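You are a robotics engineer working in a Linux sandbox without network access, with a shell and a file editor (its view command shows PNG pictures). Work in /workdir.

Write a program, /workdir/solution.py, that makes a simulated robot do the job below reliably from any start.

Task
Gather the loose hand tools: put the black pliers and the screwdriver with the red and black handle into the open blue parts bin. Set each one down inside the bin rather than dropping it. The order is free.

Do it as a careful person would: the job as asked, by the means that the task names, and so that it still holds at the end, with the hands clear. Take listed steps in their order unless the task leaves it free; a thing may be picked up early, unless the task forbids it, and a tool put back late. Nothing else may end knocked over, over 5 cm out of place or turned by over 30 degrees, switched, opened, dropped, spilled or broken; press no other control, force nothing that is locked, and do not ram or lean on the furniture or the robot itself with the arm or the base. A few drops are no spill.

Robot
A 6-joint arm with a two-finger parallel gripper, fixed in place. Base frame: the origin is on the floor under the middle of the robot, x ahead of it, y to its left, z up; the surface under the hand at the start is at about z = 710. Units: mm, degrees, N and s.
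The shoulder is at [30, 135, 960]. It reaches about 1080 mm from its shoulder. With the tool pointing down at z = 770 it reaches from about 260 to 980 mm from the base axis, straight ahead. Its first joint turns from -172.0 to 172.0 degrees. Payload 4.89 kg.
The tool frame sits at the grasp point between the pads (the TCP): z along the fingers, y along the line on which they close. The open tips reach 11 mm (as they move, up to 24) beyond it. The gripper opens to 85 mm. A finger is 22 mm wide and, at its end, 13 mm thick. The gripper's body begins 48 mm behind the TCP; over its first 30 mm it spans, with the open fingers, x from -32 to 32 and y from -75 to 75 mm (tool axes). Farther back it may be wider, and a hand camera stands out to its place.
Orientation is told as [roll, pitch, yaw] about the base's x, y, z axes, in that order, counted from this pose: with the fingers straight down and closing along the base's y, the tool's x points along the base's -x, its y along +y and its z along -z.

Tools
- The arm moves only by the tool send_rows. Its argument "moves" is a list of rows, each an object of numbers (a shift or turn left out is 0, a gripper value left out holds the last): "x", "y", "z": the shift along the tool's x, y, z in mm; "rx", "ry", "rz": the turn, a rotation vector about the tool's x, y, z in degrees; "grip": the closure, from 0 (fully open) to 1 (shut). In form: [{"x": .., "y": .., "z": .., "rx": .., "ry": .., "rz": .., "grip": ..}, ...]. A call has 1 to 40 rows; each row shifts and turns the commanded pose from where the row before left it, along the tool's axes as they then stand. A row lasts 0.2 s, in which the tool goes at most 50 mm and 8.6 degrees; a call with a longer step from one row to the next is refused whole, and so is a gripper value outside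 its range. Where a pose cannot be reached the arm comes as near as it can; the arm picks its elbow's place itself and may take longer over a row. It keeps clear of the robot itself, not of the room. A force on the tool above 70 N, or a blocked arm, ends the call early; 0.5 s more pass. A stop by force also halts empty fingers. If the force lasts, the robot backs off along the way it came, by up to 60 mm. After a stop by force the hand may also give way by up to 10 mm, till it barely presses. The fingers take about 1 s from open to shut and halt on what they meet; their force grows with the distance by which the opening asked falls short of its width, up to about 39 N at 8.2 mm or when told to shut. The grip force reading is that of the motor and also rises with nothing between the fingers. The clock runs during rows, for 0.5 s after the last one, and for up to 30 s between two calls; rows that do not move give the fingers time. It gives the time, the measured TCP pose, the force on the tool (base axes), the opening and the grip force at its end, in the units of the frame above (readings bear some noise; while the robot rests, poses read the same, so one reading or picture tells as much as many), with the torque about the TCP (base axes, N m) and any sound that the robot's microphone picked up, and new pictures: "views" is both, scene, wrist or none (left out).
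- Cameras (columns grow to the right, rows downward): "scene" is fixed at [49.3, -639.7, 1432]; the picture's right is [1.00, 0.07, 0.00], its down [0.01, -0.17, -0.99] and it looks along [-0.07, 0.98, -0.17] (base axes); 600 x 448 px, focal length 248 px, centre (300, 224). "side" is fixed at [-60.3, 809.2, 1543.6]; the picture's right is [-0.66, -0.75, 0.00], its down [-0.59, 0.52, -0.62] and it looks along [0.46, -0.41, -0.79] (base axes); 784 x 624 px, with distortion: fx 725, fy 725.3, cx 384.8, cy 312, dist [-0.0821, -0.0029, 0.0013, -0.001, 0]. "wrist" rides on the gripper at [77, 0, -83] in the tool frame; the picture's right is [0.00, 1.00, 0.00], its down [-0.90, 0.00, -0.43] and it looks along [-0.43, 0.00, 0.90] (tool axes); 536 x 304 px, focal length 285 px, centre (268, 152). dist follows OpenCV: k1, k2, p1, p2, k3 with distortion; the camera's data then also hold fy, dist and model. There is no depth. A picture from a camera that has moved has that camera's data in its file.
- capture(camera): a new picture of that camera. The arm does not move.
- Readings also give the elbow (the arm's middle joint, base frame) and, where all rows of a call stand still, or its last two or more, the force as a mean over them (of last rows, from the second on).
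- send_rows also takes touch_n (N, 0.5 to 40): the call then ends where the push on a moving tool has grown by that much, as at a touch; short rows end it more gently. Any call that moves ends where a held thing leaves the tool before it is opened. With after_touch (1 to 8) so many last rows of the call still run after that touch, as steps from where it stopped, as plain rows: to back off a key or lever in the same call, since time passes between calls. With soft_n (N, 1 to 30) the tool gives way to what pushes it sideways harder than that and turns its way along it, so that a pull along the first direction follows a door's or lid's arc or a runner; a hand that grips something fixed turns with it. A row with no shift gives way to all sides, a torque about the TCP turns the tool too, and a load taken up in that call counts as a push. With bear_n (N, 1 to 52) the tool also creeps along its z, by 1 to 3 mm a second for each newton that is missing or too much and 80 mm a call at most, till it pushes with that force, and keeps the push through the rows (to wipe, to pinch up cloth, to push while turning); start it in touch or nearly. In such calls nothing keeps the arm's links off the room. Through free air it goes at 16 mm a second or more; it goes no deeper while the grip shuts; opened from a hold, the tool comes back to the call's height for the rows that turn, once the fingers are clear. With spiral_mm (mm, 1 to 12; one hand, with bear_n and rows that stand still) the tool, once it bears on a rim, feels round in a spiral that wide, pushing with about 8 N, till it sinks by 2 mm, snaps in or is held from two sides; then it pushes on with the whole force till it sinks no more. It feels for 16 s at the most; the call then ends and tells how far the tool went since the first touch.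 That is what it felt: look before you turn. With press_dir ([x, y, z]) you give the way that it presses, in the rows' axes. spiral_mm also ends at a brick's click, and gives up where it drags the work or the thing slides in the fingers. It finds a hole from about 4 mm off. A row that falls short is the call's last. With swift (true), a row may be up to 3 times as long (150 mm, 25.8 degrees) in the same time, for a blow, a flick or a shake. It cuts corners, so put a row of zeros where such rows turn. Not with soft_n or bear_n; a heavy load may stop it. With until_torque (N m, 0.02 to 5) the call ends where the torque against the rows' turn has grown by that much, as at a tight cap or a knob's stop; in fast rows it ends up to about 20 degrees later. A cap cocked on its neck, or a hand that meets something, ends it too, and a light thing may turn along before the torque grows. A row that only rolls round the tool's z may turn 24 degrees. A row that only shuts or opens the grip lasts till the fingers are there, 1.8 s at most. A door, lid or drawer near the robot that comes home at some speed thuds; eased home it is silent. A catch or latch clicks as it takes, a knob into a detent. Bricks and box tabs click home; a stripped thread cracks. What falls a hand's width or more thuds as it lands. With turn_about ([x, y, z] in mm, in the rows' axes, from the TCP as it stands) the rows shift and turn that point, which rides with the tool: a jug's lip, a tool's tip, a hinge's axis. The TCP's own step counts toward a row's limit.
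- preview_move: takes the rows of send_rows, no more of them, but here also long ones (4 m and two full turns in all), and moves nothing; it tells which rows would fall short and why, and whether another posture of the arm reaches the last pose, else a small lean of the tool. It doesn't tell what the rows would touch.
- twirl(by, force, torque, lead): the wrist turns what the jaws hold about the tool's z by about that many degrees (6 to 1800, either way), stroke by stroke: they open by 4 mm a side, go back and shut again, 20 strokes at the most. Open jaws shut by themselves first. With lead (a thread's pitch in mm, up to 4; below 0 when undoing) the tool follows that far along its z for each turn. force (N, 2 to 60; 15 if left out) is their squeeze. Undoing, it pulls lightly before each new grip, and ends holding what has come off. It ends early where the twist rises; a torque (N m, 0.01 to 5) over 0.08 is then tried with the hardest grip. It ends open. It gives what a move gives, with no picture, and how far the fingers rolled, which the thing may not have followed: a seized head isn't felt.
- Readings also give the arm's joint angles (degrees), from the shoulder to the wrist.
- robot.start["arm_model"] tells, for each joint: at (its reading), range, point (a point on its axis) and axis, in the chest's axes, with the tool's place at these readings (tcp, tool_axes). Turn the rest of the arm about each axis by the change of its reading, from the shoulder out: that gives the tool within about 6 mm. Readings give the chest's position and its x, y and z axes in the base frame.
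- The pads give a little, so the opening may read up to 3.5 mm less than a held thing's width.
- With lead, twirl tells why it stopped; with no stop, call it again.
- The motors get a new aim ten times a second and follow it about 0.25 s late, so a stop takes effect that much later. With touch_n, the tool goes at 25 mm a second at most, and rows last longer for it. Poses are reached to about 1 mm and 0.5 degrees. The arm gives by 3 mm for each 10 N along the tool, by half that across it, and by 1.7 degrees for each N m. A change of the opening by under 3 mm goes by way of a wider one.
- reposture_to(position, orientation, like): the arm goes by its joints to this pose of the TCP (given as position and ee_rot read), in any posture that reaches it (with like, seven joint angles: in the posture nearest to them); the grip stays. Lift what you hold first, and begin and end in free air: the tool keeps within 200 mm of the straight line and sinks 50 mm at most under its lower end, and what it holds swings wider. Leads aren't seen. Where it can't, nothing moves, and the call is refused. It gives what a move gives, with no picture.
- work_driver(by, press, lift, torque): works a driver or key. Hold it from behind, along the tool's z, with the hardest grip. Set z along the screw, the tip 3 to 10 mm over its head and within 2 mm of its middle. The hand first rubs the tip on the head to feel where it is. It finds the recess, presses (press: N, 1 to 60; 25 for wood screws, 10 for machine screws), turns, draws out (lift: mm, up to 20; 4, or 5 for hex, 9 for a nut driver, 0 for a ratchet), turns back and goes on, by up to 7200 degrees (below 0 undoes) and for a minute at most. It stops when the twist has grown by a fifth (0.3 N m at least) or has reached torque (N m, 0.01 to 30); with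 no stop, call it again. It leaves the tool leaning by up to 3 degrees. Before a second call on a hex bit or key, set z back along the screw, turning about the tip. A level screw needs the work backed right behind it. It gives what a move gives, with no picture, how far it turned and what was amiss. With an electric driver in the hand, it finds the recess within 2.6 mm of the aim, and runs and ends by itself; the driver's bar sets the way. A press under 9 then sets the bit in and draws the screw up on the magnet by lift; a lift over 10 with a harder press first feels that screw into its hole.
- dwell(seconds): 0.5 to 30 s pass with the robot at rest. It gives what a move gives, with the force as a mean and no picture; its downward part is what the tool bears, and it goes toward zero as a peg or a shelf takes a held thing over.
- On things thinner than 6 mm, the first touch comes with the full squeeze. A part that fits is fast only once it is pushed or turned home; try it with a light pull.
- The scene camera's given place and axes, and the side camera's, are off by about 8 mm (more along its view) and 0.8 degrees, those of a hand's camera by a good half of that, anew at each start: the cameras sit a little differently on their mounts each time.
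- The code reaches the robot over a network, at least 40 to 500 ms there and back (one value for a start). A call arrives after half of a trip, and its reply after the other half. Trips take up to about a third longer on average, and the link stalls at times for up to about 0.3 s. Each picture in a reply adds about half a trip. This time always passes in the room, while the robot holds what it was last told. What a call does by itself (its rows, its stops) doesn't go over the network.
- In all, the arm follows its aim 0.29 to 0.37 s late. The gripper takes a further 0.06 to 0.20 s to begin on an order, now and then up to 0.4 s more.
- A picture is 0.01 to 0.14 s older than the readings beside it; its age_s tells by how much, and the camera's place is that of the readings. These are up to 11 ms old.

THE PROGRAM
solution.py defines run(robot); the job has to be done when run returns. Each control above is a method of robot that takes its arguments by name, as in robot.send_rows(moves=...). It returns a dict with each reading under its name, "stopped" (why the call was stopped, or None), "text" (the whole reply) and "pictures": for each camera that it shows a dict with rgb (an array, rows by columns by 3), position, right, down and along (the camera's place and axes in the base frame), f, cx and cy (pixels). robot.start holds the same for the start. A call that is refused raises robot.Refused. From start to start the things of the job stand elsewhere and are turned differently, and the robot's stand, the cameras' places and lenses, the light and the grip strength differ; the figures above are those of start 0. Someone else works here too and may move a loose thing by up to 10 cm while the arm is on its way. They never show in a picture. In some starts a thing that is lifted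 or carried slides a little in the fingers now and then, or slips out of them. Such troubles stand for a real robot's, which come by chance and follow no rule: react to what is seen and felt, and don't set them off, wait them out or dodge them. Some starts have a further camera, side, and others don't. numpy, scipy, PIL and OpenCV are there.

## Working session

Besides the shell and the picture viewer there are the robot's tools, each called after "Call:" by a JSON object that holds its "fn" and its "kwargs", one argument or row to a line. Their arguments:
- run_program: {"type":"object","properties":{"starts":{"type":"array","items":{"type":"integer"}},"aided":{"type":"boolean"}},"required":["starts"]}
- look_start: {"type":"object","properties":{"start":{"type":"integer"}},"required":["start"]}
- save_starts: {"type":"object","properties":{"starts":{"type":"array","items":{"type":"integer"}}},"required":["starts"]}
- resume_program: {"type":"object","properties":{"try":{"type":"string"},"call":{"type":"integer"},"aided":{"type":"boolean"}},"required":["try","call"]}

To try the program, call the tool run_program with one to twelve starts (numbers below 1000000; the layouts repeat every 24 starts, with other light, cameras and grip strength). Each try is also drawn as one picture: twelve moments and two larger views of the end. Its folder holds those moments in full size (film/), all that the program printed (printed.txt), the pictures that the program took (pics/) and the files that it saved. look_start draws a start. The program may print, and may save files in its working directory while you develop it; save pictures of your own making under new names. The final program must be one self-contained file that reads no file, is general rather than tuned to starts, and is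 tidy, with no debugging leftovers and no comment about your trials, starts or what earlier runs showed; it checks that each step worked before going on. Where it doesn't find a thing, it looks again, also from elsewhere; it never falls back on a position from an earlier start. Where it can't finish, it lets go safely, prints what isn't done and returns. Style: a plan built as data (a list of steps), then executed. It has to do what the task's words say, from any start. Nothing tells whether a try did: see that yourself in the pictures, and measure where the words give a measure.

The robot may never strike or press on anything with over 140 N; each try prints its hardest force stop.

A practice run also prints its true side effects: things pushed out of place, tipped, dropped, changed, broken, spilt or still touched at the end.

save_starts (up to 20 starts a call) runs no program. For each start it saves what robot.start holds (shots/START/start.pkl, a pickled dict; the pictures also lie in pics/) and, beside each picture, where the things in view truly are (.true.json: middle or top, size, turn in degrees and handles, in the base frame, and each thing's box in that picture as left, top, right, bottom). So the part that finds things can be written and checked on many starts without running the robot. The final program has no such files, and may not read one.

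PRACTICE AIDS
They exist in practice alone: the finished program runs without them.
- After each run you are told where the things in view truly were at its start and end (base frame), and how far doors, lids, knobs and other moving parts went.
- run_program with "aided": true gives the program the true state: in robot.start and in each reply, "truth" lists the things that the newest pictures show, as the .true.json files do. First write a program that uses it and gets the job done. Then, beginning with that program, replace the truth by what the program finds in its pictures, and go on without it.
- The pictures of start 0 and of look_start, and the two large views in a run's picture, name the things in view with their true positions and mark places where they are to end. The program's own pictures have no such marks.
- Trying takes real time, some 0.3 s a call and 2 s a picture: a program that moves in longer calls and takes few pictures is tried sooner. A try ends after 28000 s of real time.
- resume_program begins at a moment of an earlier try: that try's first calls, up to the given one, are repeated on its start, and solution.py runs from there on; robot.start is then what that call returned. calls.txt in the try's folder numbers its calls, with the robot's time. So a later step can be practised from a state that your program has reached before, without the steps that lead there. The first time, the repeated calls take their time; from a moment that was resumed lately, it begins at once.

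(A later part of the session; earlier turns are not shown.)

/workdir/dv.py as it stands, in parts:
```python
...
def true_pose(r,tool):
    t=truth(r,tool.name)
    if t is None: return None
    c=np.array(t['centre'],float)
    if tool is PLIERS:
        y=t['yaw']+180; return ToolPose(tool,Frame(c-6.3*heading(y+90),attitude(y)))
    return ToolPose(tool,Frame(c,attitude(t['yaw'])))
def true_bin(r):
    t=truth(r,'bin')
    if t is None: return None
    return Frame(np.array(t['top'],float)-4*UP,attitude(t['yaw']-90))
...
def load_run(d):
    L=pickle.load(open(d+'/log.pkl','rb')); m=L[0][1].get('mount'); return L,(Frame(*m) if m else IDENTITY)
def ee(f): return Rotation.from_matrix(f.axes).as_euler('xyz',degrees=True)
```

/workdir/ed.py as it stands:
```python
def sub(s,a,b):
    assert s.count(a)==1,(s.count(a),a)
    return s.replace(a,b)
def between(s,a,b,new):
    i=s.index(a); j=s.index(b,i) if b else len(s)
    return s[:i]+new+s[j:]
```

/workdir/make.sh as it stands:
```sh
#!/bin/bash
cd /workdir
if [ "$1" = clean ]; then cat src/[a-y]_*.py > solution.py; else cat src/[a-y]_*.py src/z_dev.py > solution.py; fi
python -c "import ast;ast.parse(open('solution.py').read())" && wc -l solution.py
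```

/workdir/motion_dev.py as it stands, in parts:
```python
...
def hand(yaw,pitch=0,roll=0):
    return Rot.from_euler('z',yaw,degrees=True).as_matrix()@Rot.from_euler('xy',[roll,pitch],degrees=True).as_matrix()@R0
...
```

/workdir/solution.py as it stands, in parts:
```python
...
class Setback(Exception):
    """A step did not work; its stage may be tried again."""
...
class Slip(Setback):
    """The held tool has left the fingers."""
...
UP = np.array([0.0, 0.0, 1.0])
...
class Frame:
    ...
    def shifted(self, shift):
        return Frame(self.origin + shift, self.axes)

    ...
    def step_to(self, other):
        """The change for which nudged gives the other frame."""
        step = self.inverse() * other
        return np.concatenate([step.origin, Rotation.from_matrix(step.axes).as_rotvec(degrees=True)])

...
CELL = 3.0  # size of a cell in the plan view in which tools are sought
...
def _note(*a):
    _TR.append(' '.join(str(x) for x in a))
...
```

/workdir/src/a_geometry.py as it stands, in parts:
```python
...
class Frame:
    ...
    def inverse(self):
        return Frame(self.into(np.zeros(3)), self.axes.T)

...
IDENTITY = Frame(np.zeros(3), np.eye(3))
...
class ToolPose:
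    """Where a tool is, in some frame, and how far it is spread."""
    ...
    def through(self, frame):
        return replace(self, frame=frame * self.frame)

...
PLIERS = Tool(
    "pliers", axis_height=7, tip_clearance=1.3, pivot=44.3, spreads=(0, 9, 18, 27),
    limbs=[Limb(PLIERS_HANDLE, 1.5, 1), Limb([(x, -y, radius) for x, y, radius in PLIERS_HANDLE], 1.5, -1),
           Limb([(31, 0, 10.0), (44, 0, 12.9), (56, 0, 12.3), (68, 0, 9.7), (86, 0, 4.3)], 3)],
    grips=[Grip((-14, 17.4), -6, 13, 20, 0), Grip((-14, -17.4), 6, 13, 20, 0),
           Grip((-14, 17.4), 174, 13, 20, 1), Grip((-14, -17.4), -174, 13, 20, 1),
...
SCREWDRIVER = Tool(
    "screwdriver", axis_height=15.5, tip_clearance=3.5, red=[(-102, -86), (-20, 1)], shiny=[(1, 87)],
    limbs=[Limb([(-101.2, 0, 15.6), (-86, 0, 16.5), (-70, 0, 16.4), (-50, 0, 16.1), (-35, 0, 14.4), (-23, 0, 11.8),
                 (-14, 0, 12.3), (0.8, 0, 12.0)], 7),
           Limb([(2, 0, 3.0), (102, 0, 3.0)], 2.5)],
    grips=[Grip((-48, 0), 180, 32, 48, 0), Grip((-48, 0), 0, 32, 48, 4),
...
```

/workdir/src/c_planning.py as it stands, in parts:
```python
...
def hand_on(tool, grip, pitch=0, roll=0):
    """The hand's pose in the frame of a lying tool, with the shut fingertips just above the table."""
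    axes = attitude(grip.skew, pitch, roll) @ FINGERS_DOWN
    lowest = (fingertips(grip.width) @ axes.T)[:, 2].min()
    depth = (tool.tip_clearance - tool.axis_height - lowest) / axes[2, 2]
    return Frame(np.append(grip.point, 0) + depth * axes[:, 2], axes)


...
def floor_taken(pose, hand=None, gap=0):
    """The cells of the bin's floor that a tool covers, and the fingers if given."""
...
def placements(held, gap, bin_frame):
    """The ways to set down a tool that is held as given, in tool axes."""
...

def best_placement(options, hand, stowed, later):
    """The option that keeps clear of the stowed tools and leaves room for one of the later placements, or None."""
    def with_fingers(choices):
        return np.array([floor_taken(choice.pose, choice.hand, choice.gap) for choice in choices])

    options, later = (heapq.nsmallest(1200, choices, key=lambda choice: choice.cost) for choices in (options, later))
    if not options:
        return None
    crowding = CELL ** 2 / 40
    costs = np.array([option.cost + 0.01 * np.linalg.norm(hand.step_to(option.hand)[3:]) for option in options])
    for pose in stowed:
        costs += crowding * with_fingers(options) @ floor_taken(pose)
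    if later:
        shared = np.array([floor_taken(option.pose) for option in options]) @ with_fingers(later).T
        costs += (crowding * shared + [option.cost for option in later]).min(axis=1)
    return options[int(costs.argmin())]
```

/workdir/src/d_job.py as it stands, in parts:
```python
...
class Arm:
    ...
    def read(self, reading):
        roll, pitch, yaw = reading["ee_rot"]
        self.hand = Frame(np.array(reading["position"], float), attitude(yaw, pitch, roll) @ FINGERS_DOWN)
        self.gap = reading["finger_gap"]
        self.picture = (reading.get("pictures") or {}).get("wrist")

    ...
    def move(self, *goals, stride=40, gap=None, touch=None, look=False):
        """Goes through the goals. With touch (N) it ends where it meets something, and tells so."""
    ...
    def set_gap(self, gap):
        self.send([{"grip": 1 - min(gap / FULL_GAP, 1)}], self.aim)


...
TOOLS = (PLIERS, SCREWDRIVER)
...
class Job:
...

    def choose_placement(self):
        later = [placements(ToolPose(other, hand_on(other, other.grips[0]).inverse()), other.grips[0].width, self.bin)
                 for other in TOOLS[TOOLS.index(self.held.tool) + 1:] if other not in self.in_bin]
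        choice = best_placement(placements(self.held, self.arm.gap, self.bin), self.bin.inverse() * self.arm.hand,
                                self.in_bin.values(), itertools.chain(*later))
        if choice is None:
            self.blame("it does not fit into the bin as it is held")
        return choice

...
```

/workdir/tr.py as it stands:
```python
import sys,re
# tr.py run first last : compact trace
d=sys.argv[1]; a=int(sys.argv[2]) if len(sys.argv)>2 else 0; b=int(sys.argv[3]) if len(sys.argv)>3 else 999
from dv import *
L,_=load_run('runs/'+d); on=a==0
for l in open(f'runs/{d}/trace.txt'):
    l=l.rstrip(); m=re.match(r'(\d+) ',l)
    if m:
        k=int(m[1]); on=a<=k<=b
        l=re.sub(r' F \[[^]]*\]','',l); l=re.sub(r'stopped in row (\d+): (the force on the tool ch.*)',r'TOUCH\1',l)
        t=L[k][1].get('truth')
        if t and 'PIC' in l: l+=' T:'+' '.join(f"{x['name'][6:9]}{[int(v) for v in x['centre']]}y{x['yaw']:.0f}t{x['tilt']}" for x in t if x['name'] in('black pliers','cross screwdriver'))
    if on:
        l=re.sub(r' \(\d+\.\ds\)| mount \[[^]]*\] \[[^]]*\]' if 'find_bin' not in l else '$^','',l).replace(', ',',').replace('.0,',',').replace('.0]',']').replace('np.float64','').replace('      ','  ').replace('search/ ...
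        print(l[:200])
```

View /workdir/runs/012_start71/film.png

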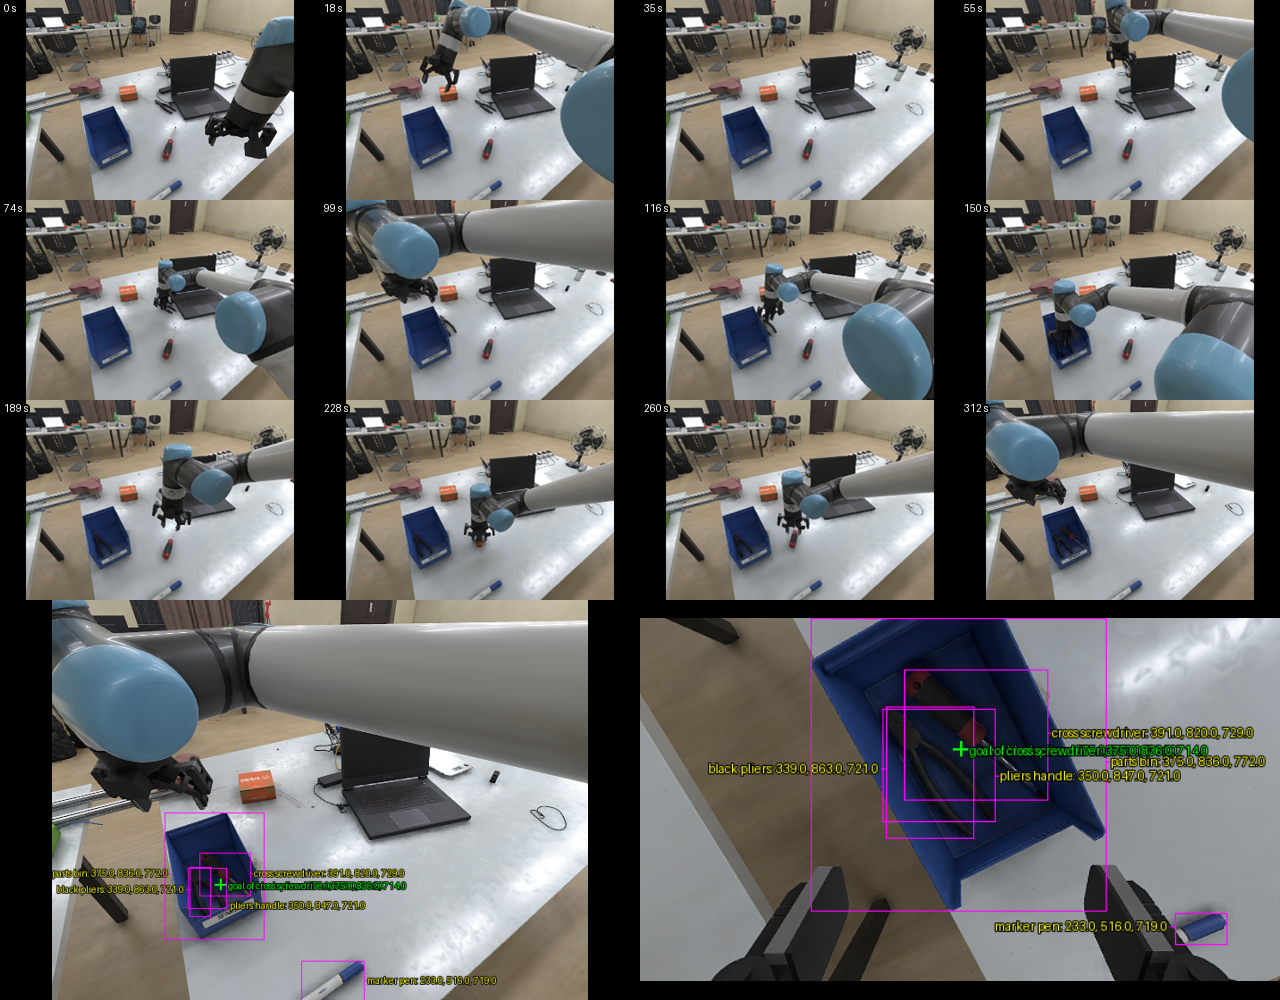

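```bash
cd /workdir && python tr.py 012_start70 28 47; cat t3.py; cat dv.py
```

```text
28 find_tool/look 119.0 err [-2.1,0.1,-0.7] [267.4,776.2,1010] [0,17.1,-157.6] gap 85.0 0.0 j -134.5 PIC T:pli[325,777,721]y-122t0 scr[402,495,725]y43t0
  fit_bin [311.3,796,710.4] [0,0,-102.1] sup 1.00 ov 0.97
  spot_tool pl [331,774] 60 sp 0 sc 0.92;  [295,711] -120 sp 0 sc 0.48;  [331,771] -105 sp 0 sc 0.37;
  fit_tool pl [331.4,773.5,721.4] [0,-0,58.2] sp 1.0 sup 0.81 inhand [29.2,26.9,-293] [10.2,13.8,-143]
  fit_tool pl [289.2,703.3,721.5] [0,-0,-120.6] sp 0.3 sup 0.47 inhand [92.1,75.7,-273.5] [-10.5,-13.6,38.2]
  fit_tool pl [330.6,768.1,721.4] [-0,-0,-107] sp -3.5 sup 0.23 inhand [32,31.6,-292.1] [-13.4,-10.7,51.9]
  fit_bin [311.3,796,710.4] [0,0,-102.1] sup 1.00 ov 0.97
  spot_tool pl [331,774] 60 sp 0 sc 0.92;  [295,711] -120 sp 0 sc 0.48;  [331,771] -105 sp 0 sc 0.37;
  fit_tool pl [331.4,773.5,721.4] [0,-0,58.2] sp 1.0 sup 0.81 inhand [29.2,26.9,-293] [10.2,13.8,-143]
  fit_tool pl [289.2,703.3,721.5] [0,-0,-120.6] sp 0.3 sup 0.47 inhand [92.1,75.7,-273.5] [-10.5,-13.6,38.2]
29 find_tool/look 128.0 err [-0.2,-2.4,-0.5] [62.5,666.5,1171.1] [0.2,11.9,90.2] gap 85.0 0.0 j -11.0 PIC T:pli[325,777,721]y-122t0 scr[402,495,725]y43t0
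  fit_bin [311.3,796,710.4] [0,0,-101.9] sup 0.95 ov 1.00
  spot_tool sd [444,554] 50 sp 0 sc 0.37;  [378,479] -135 sp 0 sc 0.35;  [306,488] 180 sp 0 sc 0.31;
  fit_tool sd [441.9,558.4,725.9] [0,0,51.6] sp 0.0 sup 0.17 inhand [-15.2,-380.6,-456.8] [7.3,-9.4,-39.1]
  fit_tool sd [381.7,477.7,725.9] [0,0,-137] sp 0.0 sup 0.26 inhand [-94,-320.2,-473.6] [-8.7,8.2,132.2]
30 find_tool/look 132.5 err [-2.1,-1.8,-0.1] [59.6,788.7,1158.2] [-0.2,-3,90.2] gap 85.0 0.1 j -10.0 PIC T:pli[325,777,721]y-122t0 scr[402,495,725]y43t0
  fit_bin [310.7,794.7,710.4] [0,0,-102.1] sup 1.00 ov 0.96
  spot_tool sd [662,1265] 75 sp 0 sc 0.41;  [638,1163] -100 sp 0 sc 0.38;  [650,1103] -85 sp 0 sc 0.27;
  fit_tool sd [658.7,1267.8,725.9] [0,0,71] sp 0.0 sup 0.30 inhand [453.7,-599.2,-458.7] [-0.8,2.9,-19.3]
  fit_tool sd [631,1160.8,725.9] [0,-0,-99.7] sp 0.0 sup 0.21 inhand [347,-571.2,-453.1] [0.3,-3,170.1]
31 find_tool/look 138.6 err [-2.7,0.4,-0.4] [532.3,474.8,1171] [0.1,12,45.2] gap 85.0 0.0 j -10.6 PIC T:pli[325,777,721]y-122t0 scr[402,495,725]y43t0
  fit_bin [311,796.1,710.4] [0,0,-102.1] sup 0.50 ov 0.95
  spot_tool sd [396,493] 45 sp 0 sc 0.74;  [324,427] -140 sp 0 sc 0.73;  [612,877] 120 sp 0 sc 0.32;
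  fit_tool sd [402.4,494.4,725.9] [-0,0,42.1] sp 0.0 sup 0.95 inhand [16.6,105.2,-451.7] [0.6,-12,-3.2]
  fit_tool sd [323.2,428.8,725.9] [-0,-0,-142.2] sp 0.0 sup 0.56 inhand [-83.5,115.1,-473] [-1.5,11.9,172.5]
32 find_tool/look 142.3 err [0.9,2.5,1.1] [433.6,538.1,1011.9] [0,17,55.7] gap 85.0 0.1 j -10.5 PIC T:pli[325,777,721]y-122t0 scr[402,495,725]y43t0
  spot_tool sd [396,493] 45 sp 0 sc 0.73;  [324,421] -135 sp 0 sc 0.70;  [306,481] 180 sp 0 sc 0.33;
  fit_tool sd [401.6,494.6,725.9] [0,-0,42.7] sp 0.0 sup 0.90 inhand [32,1.9,-289.3] [3.9,-16.6,-13.5]
  fit_tool sd [331.2,421.2,725.9] [0,0,-130.4] sp 0.0 sup 0.61 inhand [-63.9,18.7,-318.6] [-1.9,16.9,173.7]
  best_grasp (-48,0) sk 0 op 48 [-48,0,11.5] [0,0,0] cost 4.2
33 reach_for/travel 146.4 err [-0.8,-0,-0.3] [366.5,461.3,887.9] [0,0.1,43.1] gap 48.5 0.1 j -0.7
34 reach_for 151.7 err [-1.3,0.7,-1.1] [366,462.3,782.3] [0,0.1,43.1] gap 48.5 0.0 j -0.6 PIC T:pli[325,777,721]y-122t0 scr[402,495,725]y43t0
  fit_tool sd [402.2,495,724] [0,0.8,42.8] sp 0.0 sup 0.93 inhand [48.9,-0.9,-58.2] [0,0.7,-0.3]
35 reach_for 153.5 err [-1.2,1.5,-0.5] [367,463.4,782.2] [0,0.1,43.1] gap 48.5 0.1 j -0.6
36 reach_for/feel_down 156.5 err [-2.4,1.1,0.2] [365.9,462.7,739.3] [0,0.1,43.1] gap 48.5 0.1 j -0.6
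37 reach_for/feel_down 158.7 err [-1.7,1.1,0] [367.1,462.6,731] [0,0.1,43.1] gap 48.5 0.6 j -0.6  TOUCH8
38 reach_for 160.2 err [-1.4,2.6,-0.3] [367.4,464,736.3] [0,0.1,43.1] gap 48.5 0.0 j -0.6 PIC T:pli[325,777,721]y-122t0 scr[402,495,725]y43t0
  fit_tool sd [402.5,495.1,724.6] [0,0.8,42.8] sp 0.0 sup 0.95 inhand [46.9,-1.2,-11.6] [0,0.7,-0.3]
39 pick_up/set_gap 162.2 err [-1.4,2.5,-0.2] [367.4,463.9,736.4] [0,0.1,43.1] gap 33.7 43.1 j -0.6
40 pick_up 165.6 err [-2.4,-1.1,2] [366.4,460.3,890.6] [0,0.2,43.1] gap 33.7 43.6 j -0.8 PIC T:pli[325,777,721]y-122t0 scr[401,492,879]y43t0
  fit_tool sd [400.9,491.6,878.1] [-0,1.6,41.9] sp 0.0 sup 0.96 inhand [46.6,-0.7,-12.4] [-0,1.4,-1.2]
  best_placement tool [-3,-12,18.8] [15,7,160] hand [40.6,-24.5,35.2] [15.1,5.3,160.8] cost 2.2
41 set_down/line_up/carry 172.4 err [-4.9,-0.1,1.5] [275.3,759.3,889.2] [15.2,5.2,59] gap 33.7 42.7 j 0.7 PIC T:pli[325,777,721]y-122t0 scr[296,800,874]y59t16
  fit_tool sd [295.8,799.3,872.1] [15.2,7.7,58.7] sp 0.0 sup 0.85 inhand [46.2,-0.4,-13.3] [-0,2.3,-0.9]
  fit_bin [311.4,794.6,710.4] [0,0,-101.9] sup 0.45 ov 0.99
  best_placement tool [-3,-12,18.8] [15,7,160] hand [40.4,-24.4,35.3] [15,4.5,160.3] cost 2.2
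42 set_down/line_up 177.8 err [-4.1,-0.1,1.7] [277.4,759.7,889.1] [15.1,4.5,58.5] gap 33.7 43.0 j 1.1
43 set_down/feel_down 184.2 err [-3.2,0.3,0] [278.8,760.3,757] [15,4.4,58.5] gap 33.4 42.7 j 1.1  TOUCH28
44 set_down/rests_in_bin/view 185.3 err [-3.2,0.2,0] [278.8,760.2,757] [15.1,4.4,58.5] gap 33.4 42.6 j 1.1 PIC T:pli[326,777,721]y-122t0 scr[300,801,742]y58t16
  fit_tool sd [299.5,800.8,740.3] [15.1,7.4,58.6] sp 0.0 sup 0.93 inhand [46.6,0,-13.7] [-0,2.9,-0.7]
45 set_down/let_go/set_gap 187.3 err [-3,0.1,0.2] [279,760.1,757.2] [15.1,4.4,58.5] gap 39.9 0.1 j 1.1
46 set_down/let_go/rise 190.6 err [-3.5,0.7,-0.1] [278.5,760.7,1010.3] [15,4.4,58.5] gap 39.9 0.1 j 1.1
47 find_tool/look 196.5 err [-2.7,1.2,0.2] [265.7,776.7,1010.6] [-0.2,17.1,-157.4] gap 85.2 0.0 j -134.7 PIC T:pli[326,776,721]y-121t0 scr[296,800,729]y59t0
  fit_bin [308.9,796.4,710.4] [0,0,-102.6] sup 1.00 ov 0.97
  spot_tool sd [294,795] 55 sp 0 sc 0.76;  [243,711] -120 sp 0 sc 0.64;  [330,735] 10 sp 0 sc 0.38;
  fit_tool sd [296.4,798.6,730] [0,0,58] sp 0.0 sup 0.78 inhand [47.4,-7.5,-279] [9.9,14,-143.4]
  fit_tool sd [247.1,710.3,729.9] [-0,-0,-117] sp 0.0 sup 0.48 inhand [123.3,55.1,-255.5] [-11.1,-13.1,41.7]
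  fit_tool sd [336.1,734.6,729.9] [-0,-0,7.4] sp 0.0 sup 0.15 inhand [35.9,66.9,-282.4] [-4.8,16.4,164.1]
  fit_bin [308.9,796.4,710.4] [0,0,-102.6] sup 1.00 ov 0.97
  spot_tool sd [294,795] 55 sp 0 sc 0.76;  [243,711] -120 sp 0 sc 0.64;  [330,735] 10 sp 0 sc 0.38;
  fit_tool sd [296.4,798.6,730] [0,0,58] sp 0.0 sup 0.78 inhand [47.4,-7.5,-279] [9.9,14,-143.4]
  fit_tool sd [247.1,710.3,729.9] [-0,-0,-117] sp 0.0 sup 0.48 inhand [123.3,55.1,-255.5] [-11.1,-13.1,41.7]
from dv import *
L,m=load_run(sys.argv[1]); ims=[];lab=[]
for k in map(int,sys.argv[2:]):
    r=L[k][1]; v=view_of(r,m); ps=[p for p in (true_pose(r,t) for t in TOOLS) if p]
    print(k,[(t['name'],t.get('centre'),t.get('tilt')) for t in r['truth'] if 'pliers' in t['name'] or 'screw' in t['name']])
    ims.append(show(r,v,ps,[true_bin(r)] if true_bin(r) else []));lab.append(k)
mont(ims,2,'v/m.png',lab)
import os; os.environ["OMP_NUM_THREADS"]=os.environ["OPENBLAS_NUM_THREADS"]="1"
import pickle,glob,sys,json,time,os
import numpy as np, cv2
from mont import mont
for f in sorted(glob.glob('/workdir/src/[a-y]_*.py')): exec(compile(open(f).read(),f,'exec'))
def hand_of(r):
    roll,pitch,yaw=r['ee_rot']; return Frame(np.array(r['position'],float),attitude(yaw,pitch,roll)@FINGERS_DOWN)
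def view_of(r,mount=IDENTITY): return View(r['pictures']['wrist'],mount,hand_of(r),r['finger_gap'])
def truth(r,name):
    for t in r.get('truth',[]):
        if name in t['name']: return t
def true_pose(r,tool):
    t=truth(r,tool.name)
    if t is None: return None
    c=np.array(t['centre'],float)
    if tool is PLIERS:
        y=t['yaw']+180; return ToolPose(tool,Frame(c-6.3*heading(y+90),attitude(y)))
    return ToolPose(tool,Frame(c,attitude(t['yaw'])))
def true_bin(r):
    t=truth(r,'bin')
    if t is None: return None
    return Frame(np.array(t['top'],float)-4*UP,attitude(t['yaw']-90))
def show(r,v,poses=(),bins=(),s=2):
    a=(255*(r['pictures']['wrist']['rgb']/255.)**.6).astype(np.uint8)
    a[v.open==0,1]+=25
    a=cv2.resize(a,None,fx=s,fy=s,interpolation=cv2.INTER_CUBIC)
    def dots(P,c):
        for u in v.project(P): cv2.circle(a,tuple(np.round(u*s+(s-1)/2).astype(int).tolist()),1,c,-1)
    for b in bins: dots(b.out(RIM_POINTS),(255,255,0))
    for p in poses:
        dots(p.outline(v.camera.origin)[0],(0,255,0))
    return a
np.set_printoptions(precision=1,suppress=True,linewidth=200)
def load_run(d):
    L=pickle.load(open(d+'/log.pkl','rb')); m=L[0][1].get('mount'); return L,(Frame(*m) if m else IDENTITY)
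def ee(f): return Rotation.from_matrix(f.axes).as_euler('xyz',degrees=True)
```

```bash
cd /workdir && python t3.py runs/012_start70 41 44 47 28; grep -E '^4[2-6] ' runs/012_start70/trace.txt | cut -c1-220
```

```text
41 [('black pliers', [325.0, 777.0, 721.0], 0), ('cross screwdriver', [296.0, 800.0, 874.0], 16), ('pliers handle', [338.0, 761.0, 721.0], None)]
44 [('black pliers', [326.0, 777.0, 721.0], 0), ('cross screwdriver', [300.0, 801.0, 742.0], 16), ('pliers handle', [338.0, 761.0, 721.0], None)]
47 [('black pliers', [326.0, 776.0, 721.0], 0), ('cross screwdriver', [296.0, 800.0, 729.0], 0), ('pliers handle', [338.0, 760.0, 721.0], None)]
28 [('black pliers', [325.0, 777.0, 721.0], 0), ('cross screwdriver', [402.0, 495.0, 725.0], 0), ('pliers handle', [338.0, 761.0, 721.0], None)]
42 set_down/line_up 177.8 err [-4.1, -0.1, 1.7] [277.4, 759.7, 889.1] [15.1, 4.5, 58.5] F [0.1, 0.1, -0.7] gap 33.7 43.0 j 1.1   
43 set_down/feel_down 184.2 err [-3.2, 0.3, 0.0] [278.8, 760.3, 757.0] [15.0, 4.4, 58.5] F [0.5, 0.9, 1.0] gap 33.4 42.7 j 1.1  stopped in row 28: the force on the tool changed by as much  
44 set_down/rests_in_bin/view 185.3 err [-3.2, 0.2, 0.0] [278.8, 760.2, 757.0] [15.1, 4.4, 58.5] F [0.4, 1.4, 0.3] gap 33.4 42.6 j 1.1 PIC  
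45 set_down/let_go/set_gap 187.3 err [-3.0, 0.1, 0.2] [279.0, 760.1, 757.2] [15.1, 4.4, 58.5] F [0.6, -0.1, 0.9] gap 39.9 0.1 j 1.1   
46 set_down/let_go/rise 190.6 err [-3.5, 0.7, -0.1] [278.5, 760.7, 1010.3] [15.0, 4.4, 58.5] F [0.7, 0.8, -0.5] gap 39.9 0.1 j 1.1   
```

View /workdir/v/m.png

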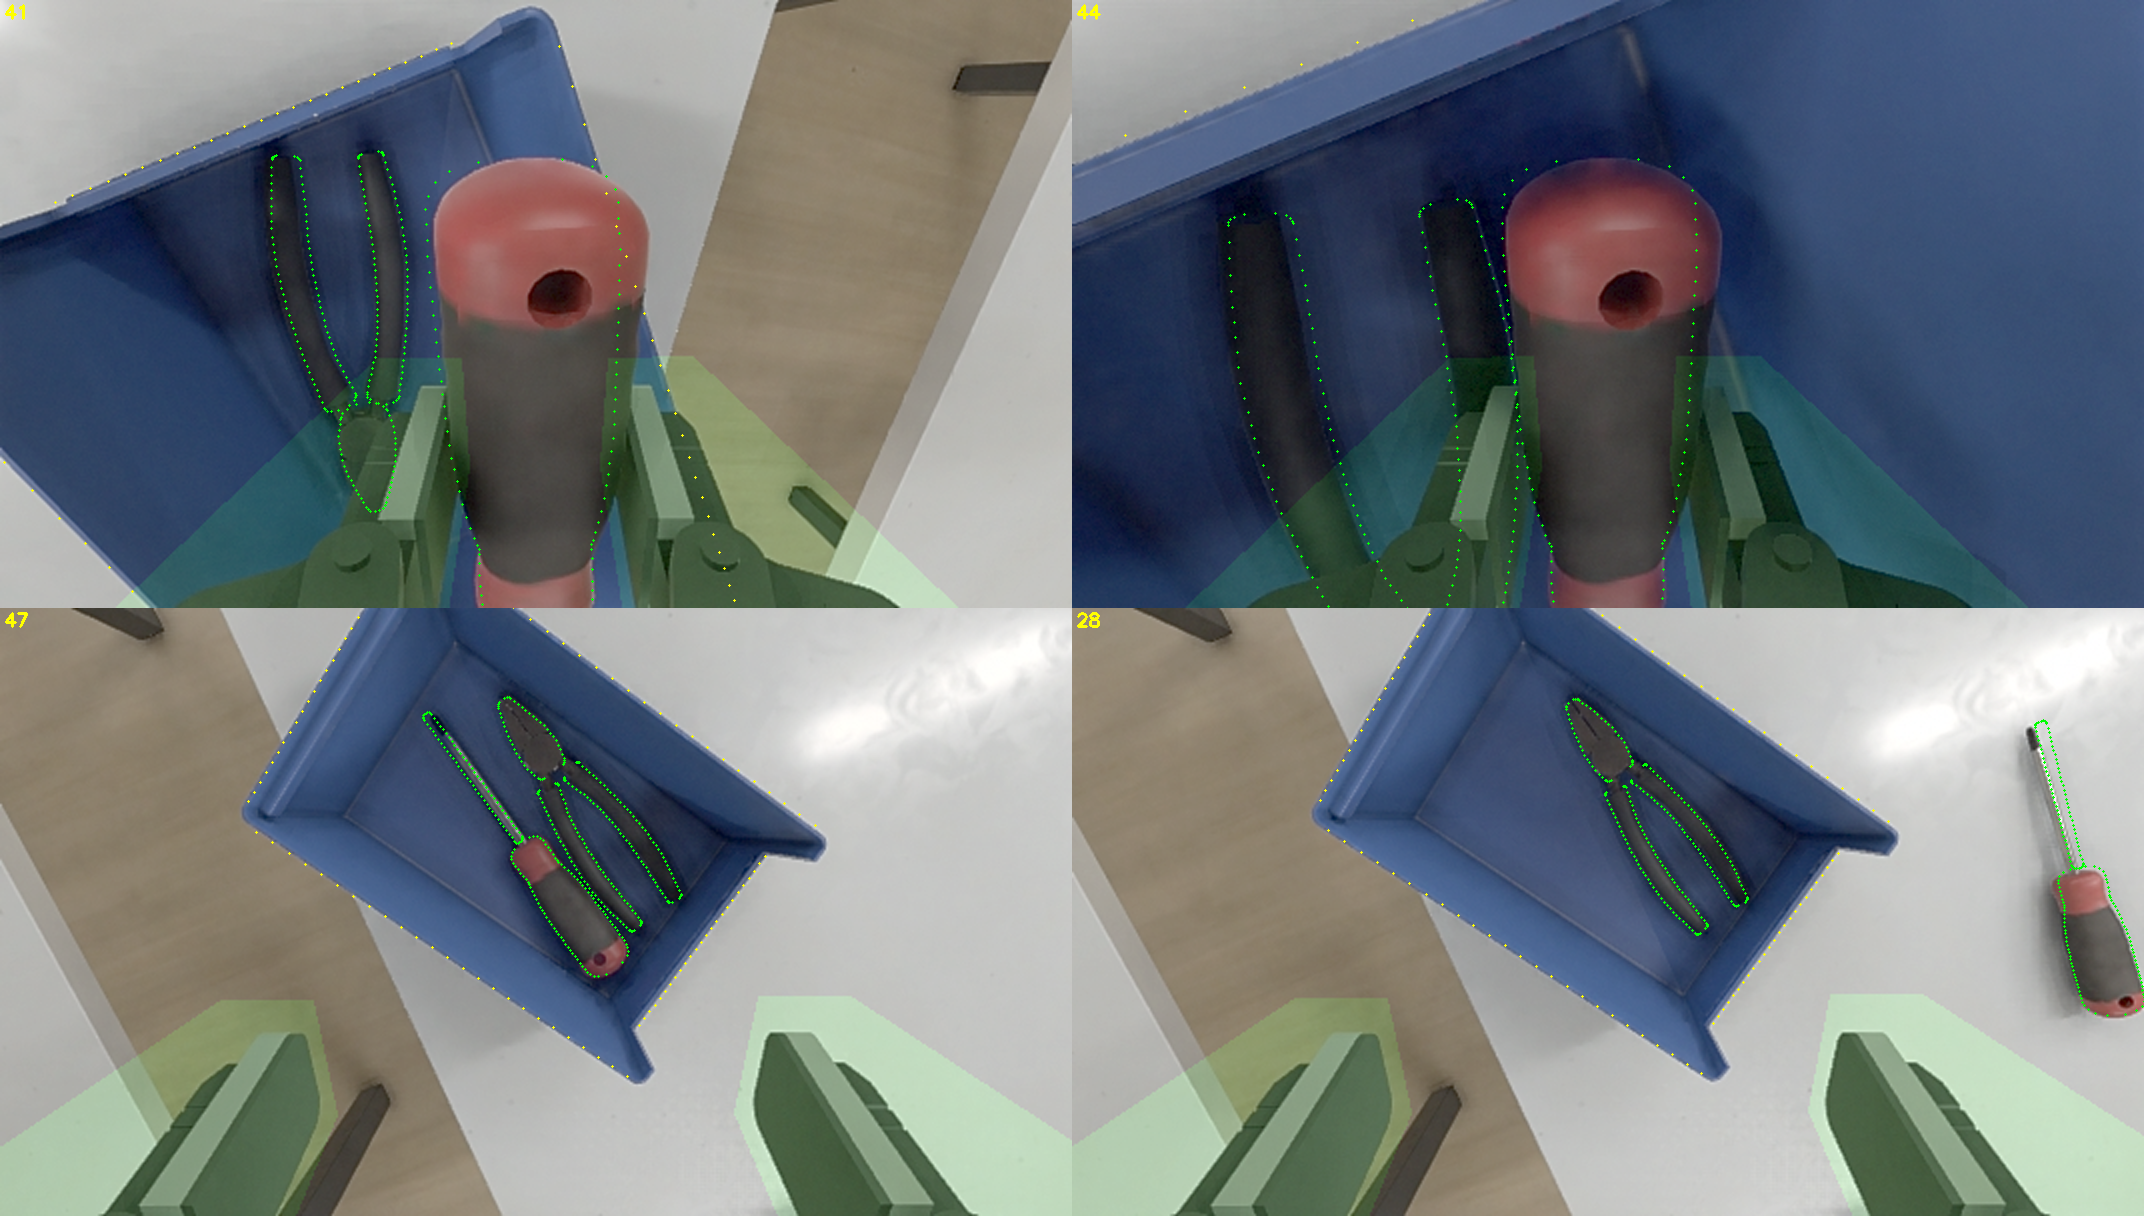

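```bash
cd /workdir && cat > t10.py <<'E'
from dv import *
seen=set()
for d in sorted(glob.glob('runs/01[0-2]_*')):
    L,m=load_run(d); r=L[-1][1]; b=true_bin(r); p=true_pose(r,PLIERS)
    key=tuple(b.origin.round(-1))
    if key in seen: continue
    seen.add(key)
    pl=p.through(b.inverse()); s=f"{d[5:]} pl {pl.frame.origin[:2]} {pl.frame.yaw:.0f}"
    for g in SCREWDRIVER.grips[:2]:
        t=time.time()
        held=ToolPose(SCREWDRIVER,hand_on(SCREWDRIVER,g).inverse())
        c=best_placement(placements(held,33,b),IDENTITY,[pl],[])
        if c is None: s+=' | none'; continue
        s+=f" | sk{g.skew} cost {c.cost:.1f} cells {floor_taken(c.pose,c.hand,c.gap)@floor_taken(pl):.0f} body {floor_taken(c.pose)@floor_taken(pl):.0f} {time.time()-t:.1f}s"
    print(s,flush=True)
E
python t10.py; grep -h best_grasp runs/01[0-2]_*/trace.txt | cut -c1-110 | sort | awk '{$1=$1};1' | cut -d'c' -f1 | sort | uniq -c
```

```text
010_start11 pl [ 16.4 -26.6] -161 | sk180 cost 0.5 cells 0 body 0 4.3s | sk0 cost 2.2 cells 56 body 16 2.8s
010_start12 pl [16.1 23.6] 159 | sk180 cost 0.5 cells 0 body 0 3.1s | sk0 cost 2.2 cells 86 body 53 2.8s
010_start2 pl [ 13.9 -26.1] -20 | sk180 cost 1.7 cells 0 body 0 4.5s | sk0 cost 1.7 cells 0 body 0 2.5s
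010_start4 pl [19.1 24.4] 160 | sk180 cost 0.5 cells 0 body 0 2.8s | sk0 cost 2.2 cells 70 body 31 2.5s
010_start6 pl [ 17.5 -29.5] -160 | sk180 cost 0.0 cells 0 body 0 3.4s | sk0 cost 2.2 cells 45 body 5 2.7s
010_start9 pl [18.3 26.5] 161 | sk180 cost 0.5 cells 0 body 0 2.7s | sk0 cost 2.2 cells 54 body 14 2.8s
011_start37 pl [ 11.8 -27.5] -19 | sk180 cost 2.2 cells 0 body 0 2.8s | sk0 cost 2.2 cells 0 body 0 1.7s
011_start38 pl [17.4 24.9] 161 | sk180 cost 0.5 cells 0 body 0 2.8s | sk0 cost 2.2 cells 63 body 24 2.3s
011_start39 pl [15.9 26.8] 160 | sk180 cost 0.0 cells 1 body 0 3.0s | sk0 cost 2.2 cells 60 body 20 3.0s
011_start41 pl [ 11.8 -23.9] -20 | sk180 cost 1.7 cells 0 body 0 5.1s | sk0 cost 1.7 cells 0 body 0 4.5s
011_start43 pl [18.6 24.9] 157 | sk180 cost 0.0 cells 0 body 0 3.0s | sk0 cost 2.2 cells 82 body 48 2.6s
011_start44 pl [17.9 27.7] 161 | sk180 cost 0.0 cells 0 body 0 3.8s | sk0 cost 2.2 cells 47 body 7 2.8s
011_start46 pl [ 16.4 -34.2] -174 | sk180 cost 0.5 cells 0 body 0 2.3s | sk0 cost 2.2 cells 2 body 0 2.2s
011_start47 pl [17.9 22.7] 161 | sk180 cost 1.7 cells 0 body 0 2.4s | sk0 cost 2.2 cells 77 body 42 2.2s
012_start51 pl [18.3 23.7] 159 | sk180 cost 0.5 cells 0 body 0 2.4s | sk0 cost 2.2 cells 80 body 46 2.1s
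012_start64 pl [16.3 25.2] 159 | sk180 cost 0.5 cells 0 body 0 2.5s | sk0 cost 13.0 cells 0 body 0 2.0s
012_start71 pl [  4.4 -38.5] -169 | sk180 cost 1.2 cells 0 body 0 2.2s | sk0 cost 2.2 cells 6 body 0 2.0s
012_start72 pl [17.2 25.4] 158 | sk180 cost 0.0 cells 0 body 0 2.2s | sk0 cost 2.2 cells 80 body 44 2.1s
012_start80 pl [14.3 26.6] 165 | sk180 cost 0.5 cells 0 body 0 2.3s | sk0 cost 2.2 cells 44 body 4 2.1s
      3 best_grasp (-14, -17.4) sk 6 op 20 [-14.0, -17.4, 18.8] [0.0, 0.0, 6.0] 
      1 best_grasp (-14, -17.4) sk 6 op 20 [-15.6, -21.6, 22.7] [10.0, -5.0, 6.0] 
     26 best_grasp (-14, 17.4) sk -6 op 20 [-14.0, 17.4, 18.8] [0.0, 0.0, -6.0] 
      1 best_grasp (-14, 17.4) sk -6 op 20 [-15.7, 17.6, 19.7] [0.0, -5.0, -6.0] 
      3 best_grasp (-48, 0) sk 0 op 48 [-48.0, 0.0, 11.5] [0.0, 0.0, 0.0] 
     32 best_grasp (-48, 0) sk 180 op 48 [-48.0, 0.0, 11.5] [0.0, 0.0, 180.0] 
```

```bash
cd /workdir && cat > t11.py <<'E'
from dv import *
seen=set()
def wf(ch): return np.array([floor_taken(c.pose,c.hand,c.gap) for c in ch])
for d in sorted(glob.glob('runs/01[0-2]_*'))[::3]:
    L,m=load_run(d); r=L[-1][1]; b=true_bin(r)
    g=PLIERS.grips[0]; held=ToolPose(PLIERS,hand_on(PLIERS,g).inverse())
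    opts=heapq.nsmallest(1200,placements(held,13,b),key=lambda c:c.cost)
    own=np.array([o.cost for o in opts]); T=np.array([floor_taken(o.pose) for o in opts]); lc=[]
    for g in SCREWDRIVER.grips[:2]:
        la=heapq.nsmallest(1200,placements(ToolPose(SCREWDRIVER,hand_on(SCREWDRIVER,g).inverse()),33,b),key=lambda c:c.cost)
        lc.append((0.225*T@wf(la).T+[o.cost for o in la]).min(axis=1))
    s=d[5:]
    for w in (0,.15,.3):
        k=(own+lc[0]+w*lc[1]).argmin(); o=opts[k]
        s+=f" | {o.pose.frame.origin} {ee(o.pose.frame).round().astype(int)} own {own[k]:.1f} {lc[0][k]:.1f} {lc[1][k]:.1f}"
    print(s,flush=True)
E
python t11.py
```

```text
010_start11 | [18. 27. 11.] [  0   0 160] own 0.0 0.0 14.8 | [  7. -27.  11.] [  0   0 -20] own 0.0 0.7 0.7 | [  7. -27.  11.] [  0   0 -20] own 0.0 0.7 0.7
010_start4 | [18. 27. 11.] [  0   0 160] own 0.0 0.0 14.8 | [  7. -27.  11.] [  0   0 -20] own 0.0 0.7 0.7 | [  7. -27.  11.] [  0   0 -20] own 0.0 0.7 0.7
011_start37 | [  7. -27.  11.] [  0   0 -20] own 0.0 1.7 1.7 | [  7. -27.  11.] [  0   0 -20] own 0.0 1.7 1.7 | [  7. -27.  11.] [  0   0 -20] own 0.0 1.7 1.7
011_start41 | [  7. -27.  11.] [  0   0 -20] own 0.0 1.4 1.7 | [  7. -27.  11.] [  0   0 -20] own 0.0 1.4 1.7 | [  7. -27.  11.] [  0   0 -20] own 0.0 1.4 1.7
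011_start46 | [18. 27. 11.] [  0   0 160] own 0.0 0.0 14.8 | [18. 27. 11.] [  0   0 160] own 0.0 0.0 14.8 | [-17.  12.  11.] [   0    0 -160] own 0.0 2.4 2.4
012_start61 | [  7. -27.  11.] [  0   0 -20] own 0.0 1.7 1.7 | [  7. -27.  11.] [  0   0 -20] own 0.0 1.7 1.7 | [  7. -27.  11.] [  0   0 -20] own 0.0 1.7 1.7
012_start64 | [18. 27. 11.] [  0   0 160] own 0.0 0.0 13.0 | [  7. -27.  11.] [  0   0 -20] own 0.0 0.7 0.9 | [  7. -27.  11.] [  0   0 -20] own 0.0 0.7 0.9
012_start68 | [18. 27. 11.] [  0   0 160] own 0.0 0.0 14.8 | [  7. -27.  11.] [  0   0 -20] own 0.0 0.7 0.7 | [  7. -27.  11.] [  0   0 -20] own 0.0 0.7 0.7
012_start72 | [18. 27. 11.] [  0   0 160] own 0.0 0.0 14.8 | [  7. -27.  11.] [  0   0 -20] own 0.0 0.7 0.7 | [  7. -27.  11.] [  0   0 -20] own 0.0 0.7 0.7
```

```bash
cd /workdir && python - <<'E'
from ed import *
s=open('src/c_planning.py').read()
s=between(s,'def best_placement(',None,'''def best_placement(options, hand, stowed, later):
    """The option that keeps clear of the stowed tools and leaves room for the next one, or None.

    later holds the next tool's placements for each way in which it may come to be held.
    """
    def cheapest(choices):
        return heapq.nsmallest(1200, choices, key=lambda choice: choice.cost)

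    def with_fingers(choices):
        return np.array([floor_taken(choice.pose, choice.hand, choice.gap) for choice in choices])

    options = cheapest(options)
    if not options:
        return None
    crowding = CELL ** 2 / 40
    costs = np.array([option.cost + 0.01 * np.linalg.norm(hand.step_to(option.hand)[3:]) for option in options])
    for pose in stowed:
        costs += crowding * with_fingers(options) @ floor_taken(pose)
    taken = np.array([floor_taken(option.pose) for option in options])
    for choices in filter(None, map(cheapest, later)):
        shared = taken @ with_fingers(choices).T
        costs += (crowding * shared + [choice.cost for choice in choices]).min(axis=1) / len(later)
    return options[int(costs.argmin())]


''')
open('src/c_planning.py','w').write(s)
s=open('src/d_job.py').read()
s=between(s,'    def choose_placement(self):','        if choice is None:','''    def choose_placement(self):
        waiting = [tool for tool in TOOLS[TOOLS.index(self.held.tool) + 1:] if tool not in self.in_bin]
        later = [placements(ToolPose(tool, hand_on(tool, grip).inverse()), grip.width, self.bin)
                 for tool in waiting for grip in tool.grips[:2]]
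        choice = best_placement(placements(self.held, self.arm.gap, self.bin), self.bin.inverse() * self.arm.hand,
                                self.in_bin.values(), later)
''')
open('src/d_job.py','w').write(s)
E
cat > fault.py <<'E'

# ---- fault injection (development only)
_Job2=Job
class Job(_Job2):
    def __init__(s,r):
        super().__init__(r); n=int(r.start['pictures']['wrist']['rgb'].sum())
        s.fault=['drop_pl','drop_sd','low_pl','low_sd','back_pl','back_sd'][n%6]; _note('FAULT',s.fault); print('FAULT',s.fault)
    def line_up(s):
        goal=super().line_up(); kind,_,who=s.fault.partition('_')
        if who and s.held.tool is (PLIERS if who=='pl' else SCREWDRIVER):
            s.fault=''
            if kind=='back': raise Setback('injected')
            if kind=='low': s.arm.move(goal.shifted(60*UP),stride=10)
            g=s.arm.gap; s.arm.set_gap(g+7); s.arm.move(); s.arm.set_gap(0); raise Slip('injected')
        return goal
E
./make.sh && cat fault.py >> solution.py
```

```text
1305 solution.py
```

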